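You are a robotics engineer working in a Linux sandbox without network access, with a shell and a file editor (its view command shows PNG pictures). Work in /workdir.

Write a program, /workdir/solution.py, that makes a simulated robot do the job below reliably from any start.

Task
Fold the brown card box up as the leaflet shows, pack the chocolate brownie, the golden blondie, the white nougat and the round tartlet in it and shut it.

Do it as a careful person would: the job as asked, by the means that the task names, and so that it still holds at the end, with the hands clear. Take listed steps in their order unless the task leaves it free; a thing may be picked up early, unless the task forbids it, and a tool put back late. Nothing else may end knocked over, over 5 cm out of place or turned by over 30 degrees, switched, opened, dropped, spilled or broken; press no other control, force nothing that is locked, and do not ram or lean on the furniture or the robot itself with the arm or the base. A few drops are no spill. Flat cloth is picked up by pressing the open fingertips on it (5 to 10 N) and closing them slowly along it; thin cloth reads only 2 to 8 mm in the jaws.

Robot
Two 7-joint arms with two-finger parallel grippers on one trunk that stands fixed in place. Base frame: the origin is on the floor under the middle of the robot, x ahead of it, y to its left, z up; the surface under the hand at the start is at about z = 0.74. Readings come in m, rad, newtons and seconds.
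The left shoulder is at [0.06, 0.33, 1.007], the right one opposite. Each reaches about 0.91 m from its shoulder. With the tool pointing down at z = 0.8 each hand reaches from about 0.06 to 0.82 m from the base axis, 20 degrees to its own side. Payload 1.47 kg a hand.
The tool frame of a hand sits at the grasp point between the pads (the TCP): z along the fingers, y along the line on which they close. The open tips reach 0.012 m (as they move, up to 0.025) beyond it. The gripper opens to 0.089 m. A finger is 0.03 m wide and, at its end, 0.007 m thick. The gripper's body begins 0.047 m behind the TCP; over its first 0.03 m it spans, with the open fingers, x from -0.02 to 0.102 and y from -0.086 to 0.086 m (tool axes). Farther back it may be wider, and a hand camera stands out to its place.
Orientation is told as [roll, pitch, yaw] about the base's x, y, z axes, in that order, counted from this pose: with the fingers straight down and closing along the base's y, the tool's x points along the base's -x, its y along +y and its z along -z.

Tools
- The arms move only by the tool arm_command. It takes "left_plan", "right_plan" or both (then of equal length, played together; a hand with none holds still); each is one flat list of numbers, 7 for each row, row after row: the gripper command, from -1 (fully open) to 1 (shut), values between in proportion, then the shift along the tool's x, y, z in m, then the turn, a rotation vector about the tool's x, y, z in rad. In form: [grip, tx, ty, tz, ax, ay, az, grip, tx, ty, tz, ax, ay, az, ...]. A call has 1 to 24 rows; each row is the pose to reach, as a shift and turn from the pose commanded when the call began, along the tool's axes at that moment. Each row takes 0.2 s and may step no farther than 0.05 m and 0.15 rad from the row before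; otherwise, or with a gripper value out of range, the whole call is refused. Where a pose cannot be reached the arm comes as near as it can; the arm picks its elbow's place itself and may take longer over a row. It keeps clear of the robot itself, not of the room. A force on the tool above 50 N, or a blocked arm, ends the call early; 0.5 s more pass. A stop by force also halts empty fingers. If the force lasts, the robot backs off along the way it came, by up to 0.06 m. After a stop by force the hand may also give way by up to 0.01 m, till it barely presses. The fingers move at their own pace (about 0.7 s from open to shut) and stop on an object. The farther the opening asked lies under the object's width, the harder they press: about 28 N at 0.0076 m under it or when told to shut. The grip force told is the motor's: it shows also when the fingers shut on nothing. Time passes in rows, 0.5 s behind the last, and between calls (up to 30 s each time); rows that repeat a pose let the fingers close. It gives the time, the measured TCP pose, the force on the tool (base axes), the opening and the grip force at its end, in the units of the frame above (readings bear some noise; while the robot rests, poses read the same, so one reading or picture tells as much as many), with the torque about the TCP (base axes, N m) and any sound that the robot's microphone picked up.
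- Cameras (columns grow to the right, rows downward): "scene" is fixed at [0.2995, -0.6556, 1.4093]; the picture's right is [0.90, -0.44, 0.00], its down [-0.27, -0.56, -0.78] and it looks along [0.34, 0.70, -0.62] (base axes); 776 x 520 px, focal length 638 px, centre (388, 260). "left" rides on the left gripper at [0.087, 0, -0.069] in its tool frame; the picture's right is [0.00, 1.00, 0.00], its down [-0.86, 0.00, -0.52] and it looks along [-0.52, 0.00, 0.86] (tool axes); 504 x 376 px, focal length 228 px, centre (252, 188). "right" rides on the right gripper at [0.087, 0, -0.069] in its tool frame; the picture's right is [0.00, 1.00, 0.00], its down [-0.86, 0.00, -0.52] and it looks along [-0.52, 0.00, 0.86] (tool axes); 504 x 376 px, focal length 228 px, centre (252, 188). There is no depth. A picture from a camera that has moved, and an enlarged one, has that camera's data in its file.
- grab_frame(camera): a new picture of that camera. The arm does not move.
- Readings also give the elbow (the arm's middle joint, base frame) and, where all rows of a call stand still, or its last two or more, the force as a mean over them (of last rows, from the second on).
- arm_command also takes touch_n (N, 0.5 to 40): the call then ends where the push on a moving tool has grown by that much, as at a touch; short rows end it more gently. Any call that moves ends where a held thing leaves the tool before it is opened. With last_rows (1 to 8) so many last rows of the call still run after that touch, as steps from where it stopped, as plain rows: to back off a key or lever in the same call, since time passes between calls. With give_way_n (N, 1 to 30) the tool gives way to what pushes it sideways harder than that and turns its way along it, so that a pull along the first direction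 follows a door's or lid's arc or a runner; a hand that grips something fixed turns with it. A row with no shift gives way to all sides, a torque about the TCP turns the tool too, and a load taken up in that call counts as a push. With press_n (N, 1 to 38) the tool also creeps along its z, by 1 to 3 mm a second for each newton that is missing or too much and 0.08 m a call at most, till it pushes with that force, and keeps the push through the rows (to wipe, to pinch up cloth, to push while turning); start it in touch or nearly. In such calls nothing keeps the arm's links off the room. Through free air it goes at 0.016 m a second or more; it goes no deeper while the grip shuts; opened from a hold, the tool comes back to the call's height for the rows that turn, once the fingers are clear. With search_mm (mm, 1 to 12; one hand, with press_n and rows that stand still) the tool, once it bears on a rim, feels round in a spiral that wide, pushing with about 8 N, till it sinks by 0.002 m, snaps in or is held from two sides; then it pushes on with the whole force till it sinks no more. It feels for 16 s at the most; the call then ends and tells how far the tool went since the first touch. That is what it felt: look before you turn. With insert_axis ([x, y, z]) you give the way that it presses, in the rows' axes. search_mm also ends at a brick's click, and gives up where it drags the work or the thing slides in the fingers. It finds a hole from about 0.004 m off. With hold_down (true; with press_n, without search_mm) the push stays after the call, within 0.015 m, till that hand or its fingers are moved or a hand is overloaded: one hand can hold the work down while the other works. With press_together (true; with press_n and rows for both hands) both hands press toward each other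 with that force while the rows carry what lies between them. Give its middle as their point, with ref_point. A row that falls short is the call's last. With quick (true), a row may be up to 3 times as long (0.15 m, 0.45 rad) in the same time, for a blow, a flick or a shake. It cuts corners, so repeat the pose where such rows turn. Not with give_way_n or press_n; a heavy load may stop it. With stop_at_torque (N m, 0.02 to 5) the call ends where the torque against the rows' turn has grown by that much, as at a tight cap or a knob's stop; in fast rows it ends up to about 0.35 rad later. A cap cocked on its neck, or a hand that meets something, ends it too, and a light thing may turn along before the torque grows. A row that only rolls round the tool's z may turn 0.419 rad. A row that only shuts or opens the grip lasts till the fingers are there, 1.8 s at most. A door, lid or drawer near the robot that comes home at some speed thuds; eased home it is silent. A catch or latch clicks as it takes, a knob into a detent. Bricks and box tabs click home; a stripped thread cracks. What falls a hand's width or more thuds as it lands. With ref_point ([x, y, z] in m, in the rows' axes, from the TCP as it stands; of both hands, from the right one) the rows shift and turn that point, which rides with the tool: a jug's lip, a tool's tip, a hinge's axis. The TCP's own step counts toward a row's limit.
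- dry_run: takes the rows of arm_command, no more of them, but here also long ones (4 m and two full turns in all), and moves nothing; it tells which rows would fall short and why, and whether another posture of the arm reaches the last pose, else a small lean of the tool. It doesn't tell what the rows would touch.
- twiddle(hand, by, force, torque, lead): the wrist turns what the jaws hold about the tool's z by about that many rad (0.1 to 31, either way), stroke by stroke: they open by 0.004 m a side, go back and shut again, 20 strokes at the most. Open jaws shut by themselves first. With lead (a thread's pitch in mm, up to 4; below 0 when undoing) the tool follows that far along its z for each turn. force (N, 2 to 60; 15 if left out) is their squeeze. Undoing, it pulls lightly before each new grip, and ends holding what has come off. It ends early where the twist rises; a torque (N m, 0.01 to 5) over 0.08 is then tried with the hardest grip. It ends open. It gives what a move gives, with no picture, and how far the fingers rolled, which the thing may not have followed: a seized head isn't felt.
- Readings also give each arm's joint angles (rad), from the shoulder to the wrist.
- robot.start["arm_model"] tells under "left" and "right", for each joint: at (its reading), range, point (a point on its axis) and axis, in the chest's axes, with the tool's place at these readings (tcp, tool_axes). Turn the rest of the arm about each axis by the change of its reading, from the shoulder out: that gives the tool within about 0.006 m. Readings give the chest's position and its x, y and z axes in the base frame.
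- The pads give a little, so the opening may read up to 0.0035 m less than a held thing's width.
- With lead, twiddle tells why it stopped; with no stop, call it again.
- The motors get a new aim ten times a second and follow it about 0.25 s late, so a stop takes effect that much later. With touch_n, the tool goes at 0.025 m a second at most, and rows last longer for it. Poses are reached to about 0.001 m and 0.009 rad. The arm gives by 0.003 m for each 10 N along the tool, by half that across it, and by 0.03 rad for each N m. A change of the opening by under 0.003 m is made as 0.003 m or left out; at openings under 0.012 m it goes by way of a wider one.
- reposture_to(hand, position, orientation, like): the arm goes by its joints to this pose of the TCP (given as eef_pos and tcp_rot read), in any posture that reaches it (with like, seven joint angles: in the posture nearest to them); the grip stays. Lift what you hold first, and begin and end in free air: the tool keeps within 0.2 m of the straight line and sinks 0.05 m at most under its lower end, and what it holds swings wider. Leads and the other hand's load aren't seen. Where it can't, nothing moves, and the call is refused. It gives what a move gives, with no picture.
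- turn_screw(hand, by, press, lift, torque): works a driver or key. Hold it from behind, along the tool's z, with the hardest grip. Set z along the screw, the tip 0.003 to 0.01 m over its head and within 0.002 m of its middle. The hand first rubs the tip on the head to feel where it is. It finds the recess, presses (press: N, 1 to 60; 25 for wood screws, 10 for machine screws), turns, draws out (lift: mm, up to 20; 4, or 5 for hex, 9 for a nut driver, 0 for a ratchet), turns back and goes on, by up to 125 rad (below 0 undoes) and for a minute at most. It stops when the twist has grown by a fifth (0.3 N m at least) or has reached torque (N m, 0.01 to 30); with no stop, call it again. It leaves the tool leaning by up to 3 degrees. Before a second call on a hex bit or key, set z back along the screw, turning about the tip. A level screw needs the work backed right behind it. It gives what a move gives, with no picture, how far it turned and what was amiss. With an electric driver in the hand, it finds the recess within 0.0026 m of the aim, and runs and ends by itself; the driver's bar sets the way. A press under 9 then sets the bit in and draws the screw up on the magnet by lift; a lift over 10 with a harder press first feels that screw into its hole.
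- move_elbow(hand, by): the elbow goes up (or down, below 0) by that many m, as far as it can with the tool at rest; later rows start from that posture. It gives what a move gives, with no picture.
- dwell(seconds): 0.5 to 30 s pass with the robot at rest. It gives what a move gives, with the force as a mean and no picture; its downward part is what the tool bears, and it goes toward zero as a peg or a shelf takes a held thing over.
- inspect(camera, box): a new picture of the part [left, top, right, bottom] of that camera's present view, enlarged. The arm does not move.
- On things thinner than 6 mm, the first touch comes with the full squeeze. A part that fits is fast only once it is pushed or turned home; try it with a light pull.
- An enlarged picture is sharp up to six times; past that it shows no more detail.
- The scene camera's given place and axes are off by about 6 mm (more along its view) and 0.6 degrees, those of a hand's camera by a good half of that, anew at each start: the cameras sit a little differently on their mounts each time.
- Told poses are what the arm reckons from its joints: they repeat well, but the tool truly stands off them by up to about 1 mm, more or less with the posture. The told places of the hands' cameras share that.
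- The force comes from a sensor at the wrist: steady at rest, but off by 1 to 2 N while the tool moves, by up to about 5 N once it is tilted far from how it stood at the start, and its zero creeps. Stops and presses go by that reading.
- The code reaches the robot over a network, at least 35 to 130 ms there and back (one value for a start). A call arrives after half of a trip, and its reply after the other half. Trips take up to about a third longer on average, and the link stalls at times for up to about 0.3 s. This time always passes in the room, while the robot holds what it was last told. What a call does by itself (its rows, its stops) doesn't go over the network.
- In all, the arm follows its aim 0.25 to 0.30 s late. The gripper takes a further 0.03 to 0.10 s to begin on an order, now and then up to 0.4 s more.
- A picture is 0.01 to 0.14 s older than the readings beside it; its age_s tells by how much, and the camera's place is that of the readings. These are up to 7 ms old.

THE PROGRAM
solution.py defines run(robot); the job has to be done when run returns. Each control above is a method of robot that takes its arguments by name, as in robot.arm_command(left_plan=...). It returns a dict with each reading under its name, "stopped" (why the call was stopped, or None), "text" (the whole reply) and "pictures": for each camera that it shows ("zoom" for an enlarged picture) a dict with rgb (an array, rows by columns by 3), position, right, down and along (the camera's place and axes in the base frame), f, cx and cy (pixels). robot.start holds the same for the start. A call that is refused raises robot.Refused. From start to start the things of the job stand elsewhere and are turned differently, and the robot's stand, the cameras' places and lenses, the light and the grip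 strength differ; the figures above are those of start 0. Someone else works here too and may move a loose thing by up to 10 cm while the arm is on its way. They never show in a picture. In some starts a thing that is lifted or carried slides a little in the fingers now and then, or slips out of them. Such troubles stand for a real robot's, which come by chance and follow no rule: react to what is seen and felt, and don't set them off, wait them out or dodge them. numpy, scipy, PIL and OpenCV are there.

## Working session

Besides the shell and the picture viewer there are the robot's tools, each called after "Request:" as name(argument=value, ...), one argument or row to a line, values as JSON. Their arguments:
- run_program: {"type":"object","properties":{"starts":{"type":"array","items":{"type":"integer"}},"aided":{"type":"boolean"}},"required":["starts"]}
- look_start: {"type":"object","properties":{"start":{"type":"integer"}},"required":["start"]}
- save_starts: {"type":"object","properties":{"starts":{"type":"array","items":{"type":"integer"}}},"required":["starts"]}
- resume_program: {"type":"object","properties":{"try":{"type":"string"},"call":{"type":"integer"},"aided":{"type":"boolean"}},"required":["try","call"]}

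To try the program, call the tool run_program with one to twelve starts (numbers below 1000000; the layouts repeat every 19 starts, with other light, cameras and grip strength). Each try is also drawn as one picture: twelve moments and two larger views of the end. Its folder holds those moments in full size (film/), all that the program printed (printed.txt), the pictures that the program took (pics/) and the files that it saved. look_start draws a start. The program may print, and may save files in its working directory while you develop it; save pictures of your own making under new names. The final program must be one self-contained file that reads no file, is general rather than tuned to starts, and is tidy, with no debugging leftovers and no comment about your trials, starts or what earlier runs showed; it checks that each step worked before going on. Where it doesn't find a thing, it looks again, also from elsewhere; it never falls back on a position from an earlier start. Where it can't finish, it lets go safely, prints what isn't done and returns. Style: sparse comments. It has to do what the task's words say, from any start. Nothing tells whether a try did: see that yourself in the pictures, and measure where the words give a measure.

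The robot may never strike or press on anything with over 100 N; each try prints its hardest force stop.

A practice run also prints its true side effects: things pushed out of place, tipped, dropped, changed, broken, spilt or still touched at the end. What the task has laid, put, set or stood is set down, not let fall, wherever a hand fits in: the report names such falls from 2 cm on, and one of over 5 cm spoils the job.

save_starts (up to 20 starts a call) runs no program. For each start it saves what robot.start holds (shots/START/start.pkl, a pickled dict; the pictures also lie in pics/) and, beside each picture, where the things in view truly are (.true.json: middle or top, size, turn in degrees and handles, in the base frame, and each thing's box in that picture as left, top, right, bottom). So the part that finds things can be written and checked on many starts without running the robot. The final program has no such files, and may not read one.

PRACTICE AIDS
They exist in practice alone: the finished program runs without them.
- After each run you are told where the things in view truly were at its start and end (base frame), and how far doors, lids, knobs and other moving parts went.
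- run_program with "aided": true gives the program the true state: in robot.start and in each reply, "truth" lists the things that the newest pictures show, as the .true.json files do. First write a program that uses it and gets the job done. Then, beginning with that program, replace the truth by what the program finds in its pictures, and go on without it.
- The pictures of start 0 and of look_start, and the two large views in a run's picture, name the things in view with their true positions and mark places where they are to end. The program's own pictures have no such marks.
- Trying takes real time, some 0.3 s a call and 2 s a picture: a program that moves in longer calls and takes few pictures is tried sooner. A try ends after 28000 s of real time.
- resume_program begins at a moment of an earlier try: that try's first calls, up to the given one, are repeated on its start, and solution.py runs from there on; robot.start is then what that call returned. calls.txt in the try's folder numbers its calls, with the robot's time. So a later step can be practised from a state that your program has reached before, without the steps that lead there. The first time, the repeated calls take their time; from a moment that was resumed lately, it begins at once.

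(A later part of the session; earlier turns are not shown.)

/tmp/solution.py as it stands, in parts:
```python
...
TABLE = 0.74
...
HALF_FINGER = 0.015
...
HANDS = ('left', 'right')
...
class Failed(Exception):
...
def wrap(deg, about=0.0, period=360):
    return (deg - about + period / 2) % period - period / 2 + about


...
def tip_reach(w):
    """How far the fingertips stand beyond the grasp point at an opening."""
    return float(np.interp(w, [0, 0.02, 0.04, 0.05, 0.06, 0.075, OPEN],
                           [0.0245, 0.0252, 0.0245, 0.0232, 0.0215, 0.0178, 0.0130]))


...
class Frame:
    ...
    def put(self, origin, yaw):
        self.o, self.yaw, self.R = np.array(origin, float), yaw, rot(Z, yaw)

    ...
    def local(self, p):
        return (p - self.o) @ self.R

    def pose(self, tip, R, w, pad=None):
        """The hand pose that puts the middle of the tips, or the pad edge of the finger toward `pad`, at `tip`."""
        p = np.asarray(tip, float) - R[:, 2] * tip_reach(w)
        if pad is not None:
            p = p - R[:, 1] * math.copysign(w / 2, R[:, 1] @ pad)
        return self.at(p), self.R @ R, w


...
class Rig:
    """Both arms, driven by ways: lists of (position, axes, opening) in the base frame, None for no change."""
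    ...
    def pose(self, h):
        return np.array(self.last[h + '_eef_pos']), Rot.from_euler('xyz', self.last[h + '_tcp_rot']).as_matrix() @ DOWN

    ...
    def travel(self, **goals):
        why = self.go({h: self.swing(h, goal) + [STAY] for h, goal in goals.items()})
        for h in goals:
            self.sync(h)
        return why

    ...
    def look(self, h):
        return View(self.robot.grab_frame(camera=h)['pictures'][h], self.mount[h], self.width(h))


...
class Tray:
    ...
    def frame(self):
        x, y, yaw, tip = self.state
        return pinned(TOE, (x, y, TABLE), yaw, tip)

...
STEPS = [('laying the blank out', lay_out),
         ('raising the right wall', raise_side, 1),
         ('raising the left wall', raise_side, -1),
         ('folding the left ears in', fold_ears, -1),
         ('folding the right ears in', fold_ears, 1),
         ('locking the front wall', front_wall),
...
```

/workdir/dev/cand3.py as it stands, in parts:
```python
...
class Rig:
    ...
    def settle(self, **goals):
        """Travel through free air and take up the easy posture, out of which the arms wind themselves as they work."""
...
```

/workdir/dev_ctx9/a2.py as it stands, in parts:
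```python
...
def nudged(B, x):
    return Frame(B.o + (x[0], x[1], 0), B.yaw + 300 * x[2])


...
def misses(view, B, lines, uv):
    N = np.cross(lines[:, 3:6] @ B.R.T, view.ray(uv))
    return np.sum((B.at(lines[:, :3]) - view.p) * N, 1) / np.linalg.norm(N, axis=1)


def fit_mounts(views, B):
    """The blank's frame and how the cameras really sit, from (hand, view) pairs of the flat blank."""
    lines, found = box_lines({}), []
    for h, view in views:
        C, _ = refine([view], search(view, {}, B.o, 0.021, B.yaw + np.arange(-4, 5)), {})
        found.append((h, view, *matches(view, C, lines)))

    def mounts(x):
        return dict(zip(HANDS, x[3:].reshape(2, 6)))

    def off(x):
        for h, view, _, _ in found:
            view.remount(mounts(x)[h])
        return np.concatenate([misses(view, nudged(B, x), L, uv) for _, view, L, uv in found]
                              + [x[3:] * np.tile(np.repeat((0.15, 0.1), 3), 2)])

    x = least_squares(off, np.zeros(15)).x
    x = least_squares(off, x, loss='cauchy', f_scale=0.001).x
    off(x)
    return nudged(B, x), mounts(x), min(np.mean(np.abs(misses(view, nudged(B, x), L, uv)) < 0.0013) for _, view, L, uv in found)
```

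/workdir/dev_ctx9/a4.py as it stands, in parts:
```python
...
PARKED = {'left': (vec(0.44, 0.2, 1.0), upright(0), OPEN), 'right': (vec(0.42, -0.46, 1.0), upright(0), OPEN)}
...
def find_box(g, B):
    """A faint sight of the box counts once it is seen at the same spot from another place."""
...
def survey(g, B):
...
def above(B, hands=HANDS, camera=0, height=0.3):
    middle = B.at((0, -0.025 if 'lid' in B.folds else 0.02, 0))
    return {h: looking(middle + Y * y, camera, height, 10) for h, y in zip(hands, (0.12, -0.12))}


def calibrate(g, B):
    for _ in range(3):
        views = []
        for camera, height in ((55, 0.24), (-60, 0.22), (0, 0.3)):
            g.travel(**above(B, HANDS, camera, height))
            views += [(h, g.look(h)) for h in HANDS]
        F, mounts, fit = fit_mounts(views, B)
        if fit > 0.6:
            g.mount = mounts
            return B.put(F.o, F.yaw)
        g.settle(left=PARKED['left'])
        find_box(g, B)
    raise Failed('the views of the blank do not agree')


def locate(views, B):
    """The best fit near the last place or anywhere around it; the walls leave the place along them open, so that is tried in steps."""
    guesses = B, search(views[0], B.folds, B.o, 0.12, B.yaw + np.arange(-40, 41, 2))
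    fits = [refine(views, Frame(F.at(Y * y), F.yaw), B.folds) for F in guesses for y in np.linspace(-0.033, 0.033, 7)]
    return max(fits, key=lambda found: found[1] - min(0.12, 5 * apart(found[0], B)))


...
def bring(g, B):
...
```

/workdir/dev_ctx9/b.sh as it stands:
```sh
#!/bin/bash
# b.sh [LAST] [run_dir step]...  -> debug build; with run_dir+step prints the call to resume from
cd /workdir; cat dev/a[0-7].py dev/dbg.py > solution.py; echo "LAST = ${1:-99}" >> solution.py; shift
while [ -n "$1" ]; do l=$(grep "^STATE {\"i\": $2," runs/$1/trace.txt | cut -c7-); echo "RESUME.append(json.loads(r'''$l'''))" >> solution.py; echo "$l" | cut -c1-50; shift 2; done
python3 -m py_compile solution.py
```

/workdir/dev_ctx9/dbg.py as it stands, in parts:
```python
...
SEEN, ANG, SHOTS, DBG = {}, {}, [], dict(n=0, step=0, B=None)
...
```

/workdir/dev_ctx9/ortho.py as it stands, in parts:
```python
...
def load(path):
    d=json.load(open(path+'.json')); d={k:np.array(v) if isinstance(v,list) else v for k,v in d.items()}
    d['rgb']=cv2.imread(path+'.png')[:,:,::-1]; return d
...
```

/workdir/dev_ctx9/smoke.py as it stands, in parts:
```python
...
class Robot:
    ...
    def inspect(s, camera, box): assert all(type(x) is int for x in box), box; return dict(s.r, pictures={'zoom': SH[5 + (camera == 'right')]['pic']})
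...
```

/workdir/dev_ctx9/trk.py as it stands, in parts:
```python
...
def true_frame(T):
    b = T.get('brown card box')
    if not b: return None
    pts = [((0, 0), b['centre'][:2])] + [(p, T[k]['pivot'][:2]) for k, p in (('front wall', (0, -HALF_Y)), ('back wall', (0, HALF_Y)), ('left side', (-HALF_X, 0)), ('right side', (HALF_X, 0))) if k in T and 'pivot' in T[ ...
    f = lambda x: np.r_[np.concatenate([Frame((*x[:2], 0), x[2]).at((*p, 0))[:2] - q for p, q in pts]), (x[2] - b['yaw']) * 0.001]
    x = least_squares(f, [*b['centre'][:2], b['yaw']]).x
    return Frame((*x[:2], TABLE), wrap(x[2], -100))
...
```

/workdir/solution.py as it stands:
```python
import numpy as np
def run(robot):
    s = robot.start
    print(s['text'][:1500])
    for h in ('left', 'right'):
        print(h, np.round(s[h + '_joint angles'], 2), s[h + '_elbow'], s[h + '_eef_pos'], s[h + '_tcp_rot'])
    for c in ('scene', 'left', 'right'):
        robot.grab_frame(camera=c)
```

Request:
resume_program(
  try="083_start1",
  call=41,
)

```text
start 1: the program ran to its end; ended at 57 s after 3 calls; force stops 1, the hardest at 50 N; side effects: bake box right back ear is still touched; picture: runs/085_start1/film.png
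truly, at the start (base frame, m): brown card box middle [0.587, -0.208, 0.741], turned 154.0 degrees; chocolate brownie middle [0.429, 0.156, 0.76], turned -23.0 degrees; brown card box inside top [0.586, -0.209, 0.743], turned 154.0 degrees; golden blondie middle [0.509, 0.116, 0.76], turned -33.0 degrees; white nougat middle [0.47, 0.237, 0.76], turned -30.0 degrees; round tartlet middle [0.55, 0.196, 0.76], turned -27.0 degrees; brown card box right back ear middle [0.446, -0.248, 0.741], turned to 0.0 degrees (shut 90.0, open 0.0); brown card box right side middle [0.489, -0.16, 0.741], turned to 0.0 degrees (shut 90.0, open 0.0); brown card box right lid wing middle [0.412, -0.34, 0.741], turned to 0.0 degrees (shut 90.0, open 0.0); brown card box back wall middle [0.543, -0.297, 0.741], turned to -0.0 degrees (shut 90.0, open 0.0); brown card box right front ear middle [0.534, -0.068, 0.741], turned to -0.0 degrees (shut 90.0, open 0.0); brown card box lid middle [0.502, -0.381, 0.741], turned to 0.0 degrees (shut 90.0, open 0.0); square board middle [0.49, 0.176, 0.745], turned -27.0 degrees; brown card box front wall middle [0.631, -0.119, 0.741], turned to -0.0 degrees (shut 90.0, open 0.0); brown card box wall top middle [0.642, -0.096, 0.741], turned to -0.0 degrees (shut 90.0, open 0.0); brown card box lid flap middle [0.462, -0.462, 0.741], turned to 0.0 degrees (shut 90.0, open 0.0)
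truly, at the end (base frame, m): brown card box middle [0.539, -0.161, 0.742], turned -149.0 degrees; chocolate brownie middle [0.429, 0.156, 0.76], turned -23.0 degrees; brown card box inside top [0.54, -0.163, 0.743], turned -149.0 degrees; golden blondie middle [0.509, 0.116, 0.76], turned -33.0 degrees; white nougat middle [0.47, 0.237, 0.76], turned -30.0 degrees; round tartlet middle [0.55, 0.196, 0.76], turned -27.0 degrees; brown card box right back ear middle [0.497, -0.302, 0.741], turned to -0.0 degrees (shut 90.0, open 0.0); brown card box right front ear middle [0.393, -0.13, 0.742], turned to 0.0 degrees (shut 90.0, open 0.0); brown card box right lid wing middle [0.555, -0.38, 0.742], turned to 0.0 degrees (shut 90.0, open 0.0); brown card box right side middle [0.446, -0.217, 0.742], turned to 0.0 degrees (shut 90.0, open 0.0); brown card box back wall middle [0.59, -0.246, 0.742], turned to 0.0 degrees (shut 90.0, open 0.0); brown card box lid middle [0.639, -0.327, 0.742], turned to -0.0 degrees (shut 90.0, open 0.0); brown card box front wall middle [0.488, -0.076, 0.742], turned to 0.0 degrees (shut 90.0, open 0.0); brown card box wall top middle [0.475, -0.054, 0.742], turned to -0.0 degrees (shut 90.0, open 0.0); brown card box inner wall middle [0.462, -0.032, 0.742], turned to -0.0 degrees (shut 90.0, open 0.0); brown card box lid flap middle [0.685, -0.404, 0.742], turned to 0.0 degrees (shut 90.0, open 0.0)
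truly, parts that move: brown card box right back ear turns from 90 (shut) to 0 (open) degrees: 0 at the start, 0 to 0 on the way, -0 at the end; brown card box right side turns from 90 (shut) to 0 (open) degrees: 0 at the start, 0 to 0 on the way, 0 at the end; brown card box right lid wing turns from 90 (shut) to 0 (open) degrees: 0 at the start, 0 to 0 on the way, 0 at the end; brown card box back wall turns from 90 (shut) to 0 (open) degrees: -0 at the start, -0 to -0 on the way, 0 at the end; brown card box right front ear turns from 90 (shut) to 0 (open) degrees: -0 at the start, -0 to -0 on the way, 0 at the end; brown card box lid turns from 90 (shut) to 0 (open) degrees: 0 at the start, 0 to 0 on the way, -0 at the end; brown card box front wall turns from 90 (shut) to 0 (open) degrees: -0 at the start, -0 to -0 on the way, 0 at the end; brown card box wall top turns from 90 (shut) to 0 (open) degrees: -0 at the start, -0 to -0 on the way, -0 at the end
clock: 56.5
left_eef_pos: [0.3776, -0.1644, 0.7668]
left_tcp_rot: [-0.002, 0.169, 2.143]
left_ft_force: [-0.7, 0.9, 0.9]
left_moment: [-0.07, 0.05, -0.01]
left_grip_width: 0.0
left_grip_force: 20.6
left_joint angles: [0.684, 0.606, 0.328, 1.909, -0.37, 0.508, 0.255]
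left_elbow: [0.2101, 0.1849, 1.2191]
right_eef_pos: [0.5183, -0.3069, 0.7695]
right_tcp_rot: [-0.002, 0.171, -3.098]
right_ft_force: [0.4, -0.2, 0.6]
right_moment: [-0.01, 0.02, 0.01]
right_grip_width: 0.0
right_grip_force: 21.8
right_joint angles: [0.335, 0.271, -0.257, 2.438, 0.227, 0.276, -0.164]
right_elbow: [0.184, -0.301, 1.2759]
left joints allow a turn about the tool's z of: [3.665, -3.665]
right joints allow a turn about the tool's z of: [3.84, -3.84]
chest position: [0.0, -0.0, 1.0072]
chest axes: [[1.0, 0.0, 0.0], [0.0, 1.0, 0.0], [0.0, 0.0, 1.0]]
stops so far: 1, the hardest at 50 N
stopped in row 2 (left hand): the force on the tool passed its limit at 50 N (the readings are from after the stop); the commanded pose is now the measured one
left [ 0.68  0.61  0.33  1.91 -0.37  0.51  0.26] [0.2101, 0.1849, 1.2191] [0.3776, -0.1644, 0.7668] [-0.002, 0.169, 2.143]
right [ 0.34  0.27 -0.26  2.44  0.23  0.28 -0.16] [0.184, -0.301, 1.2759] [0.5183, -0.3069, 0.7695] [-0.002, 0.171, -3.098]
```

```bash
cd /workdir; cp dev/cand3.py solution.py; ls runs/084_start1/pics runs/085_start1/pics; python3 - <<'E'
from PIL import Image
import glob
A=Image.new('RGB',(776+504*2,520*2))
for r,d in enumerate(('084','085')):
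    x=0
    for c in ('scene','left','right'):
        f=sorted(glob.glob(f'runs/{d}_start1/pics/*_{c}.png'))[-1]; im=Image.open(f); A.paste(im,(x,520*r)); x+=im.width
A.save('view/stop.png')
E
```

```text
runs/084_start1/pics:
050_scene.json
050_scene.png
051_left.json
051_left.png
052_right.json
052_right.png

runs/085_start1/pics:
052_scene.json
052_scene.png
053_left.json
053_left.png
054_right.json
054_right.png
```

View /workdir/view/stop.png

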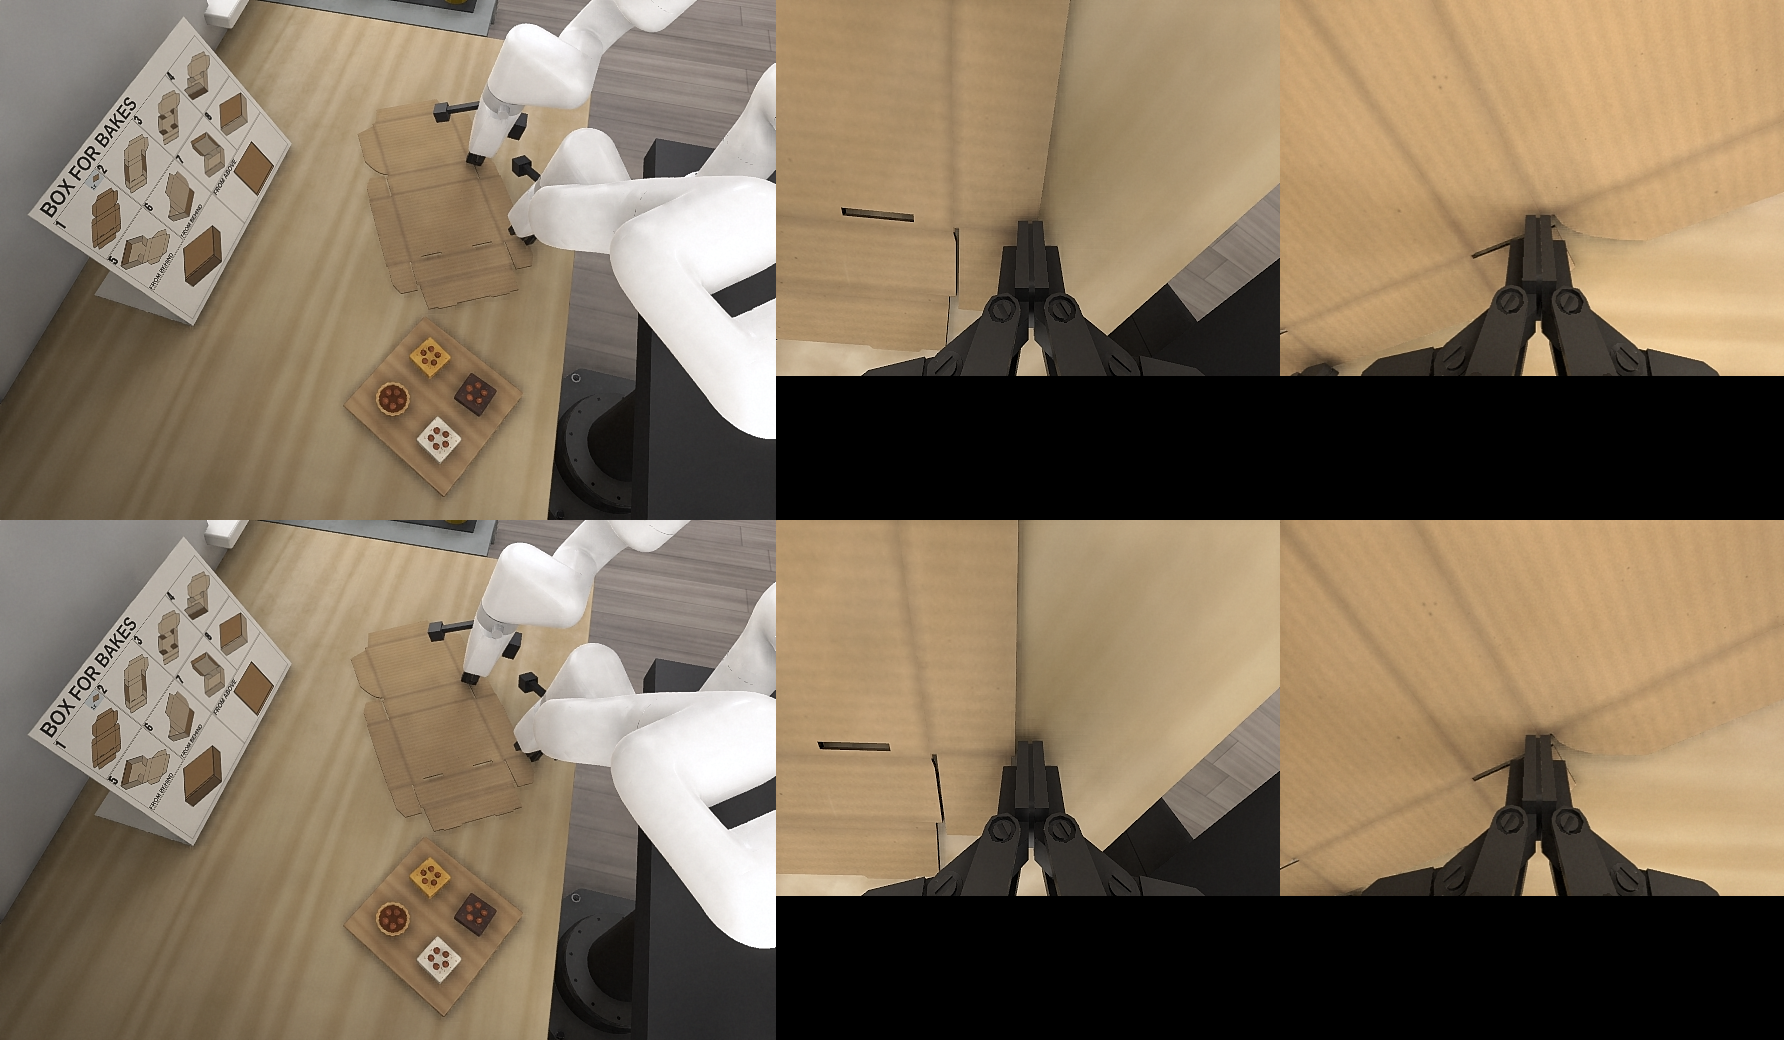

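```bash
cd /workdir; python3 - <<'E'
p='dev/a2.py'; s=open(p).read()
old='''    return nudged(B, x), mounts(x), min(np.mean(np.abs(misses(view, nudged(B, x), L, uv)) < 0.0013) for _, view, L, uv in found)'''
new='''    worst = max(np.median(np.abs(misses(view, nudged(B, x), L, uv))) if len(L) > 5 else np.inf for _, view, L, uv in found)
    return nudged(B, x), mounts(x), worst'''
s=s.replace(old,new).replace('''    """The blank's frame and how the cameras really sit, from (hand, view) pairs of the flat blank."""''','''    """The blank's frame, how the cameras really sit and the worst view's miss, from (hand, view) pairs of the flat blank."""''')
open(p,'w').write(s)
p='dev/a4.py'; s=open(p).read()
old=s[s.index('def calibrate'):s.index('def locate')]
new='''def calibrate(g, B):
    for higher in (0, 0.03, 0.015):
        views = []
        for camera, height in ((55, 0.24), (-60, 0.22), (0, 0.3)):
            g.travel(**above(B, HANDS, camera, height + higher))
            views += [(h, g.look(h)) for h in HANDS]
        F, mounts, miss = fit_mounts(views, B)
        if miss < 0.0017:
            g.mount = mounts
            return B.put(F.o, F.yaw)
        g.settle(left=PARKED['left'])
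        find_box(g, B)
    raise Failed('the views of the blank do not agree')


'''
s=s.replace(old,new); open(p,'w').write(s)
E
cat > dev/x5.py <<'E'
_go5 = Rig.go
def go5(g, ways, *a, **o):
    try: return _go5(g, ways, *a, **o)
    finally:
        fr = [f for f in inspect.stack(0) if f.function == 'drag']
        if fr and 'G' in fr[0].frame.f_locals and not any(f.function == 'bear' for f in inspect.stack(0)):
            L = fr[0].frame.f_locals; T = true_frame(SEEN); out = []
            for h, s in zip(HANDS, L['spots']):
                p, R = g.pose(h); tip = p - R[:, 0] * HALF_FINGER + R[:, 2] * tip_reach(0)
                out += [np.round(s[:2] * 1000).astype(int).tolist(), np.round((T.local(tip) - s)[:2] * 1000).astype(int).tolist(), 'z%.1f' % ((tip[2] - TABLE) * 1000)]
            print('   SLIP share', L['share'], 'yaw %.0f plan %.0f' % (T.yaw, wrap(L['G'].yaw, -100)), *out, file=TRACE)
Rig.go = go5
STEPS[0] = ('laying the blank out', 3, lambda g, B: survey(g, B) or bring(g, B) or True)
E
dev/b.sh 0 && cat dev/x5.py >> solution.py; python3 -m py_compile solution.py; python3 - <<'E'
import json
P=json.load(open('dev/poses.json')); print(P)
E
```

```text
[[0.5517164858649759, -0.1714941673730491, -97.85126129970823], [0.5871911961791992, -0.20790683987302894, 153.77252452289565], [0.5392703553169461, -0.054930666736306234, -86.48731253127777], [0.4929071123728777, -0.05482775195950814, -147.8875265643712], [0.5499910476428109, -0.14813460057108463, -176.36113593666445], [0.5865921249854585, -0.10562668164145042, 179.31631530659516], [0.5592036928610448, -0.20485186086450718, 149.007076968787], [0.46005915545364673, -0.27766576245536023, 176.55856109866087], [0.48395195753386533, -0.2786645383464872, -7.63937541692649], [0.42155893174415476, -0.1553202252076046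, 172.23555231887687], [0.6232819239774858, -0.27149982422411, -155.25514544854386], [0.43611369318544985, -0.21438329334904344, -126.12066562217392], [0.5538311483300044, -0.1832462488323428, -100.92376772938229], [0.4371045131042516, -0.12978643327568143, -73.4211702546572], [0.5443461308776227, -0.24636851219616598, -114.01833705512307], [0.5291663354069073, -0.2188382906154577, -149.77922856012808], [0.4363569741365983, -0.2082551188124738, -166.59052347609455], [0.60463885802064, -0.149982631614425, -120.55922230037856], [0.47115222922631983, -0.2793152750101945, -79.99535555611534]]
```

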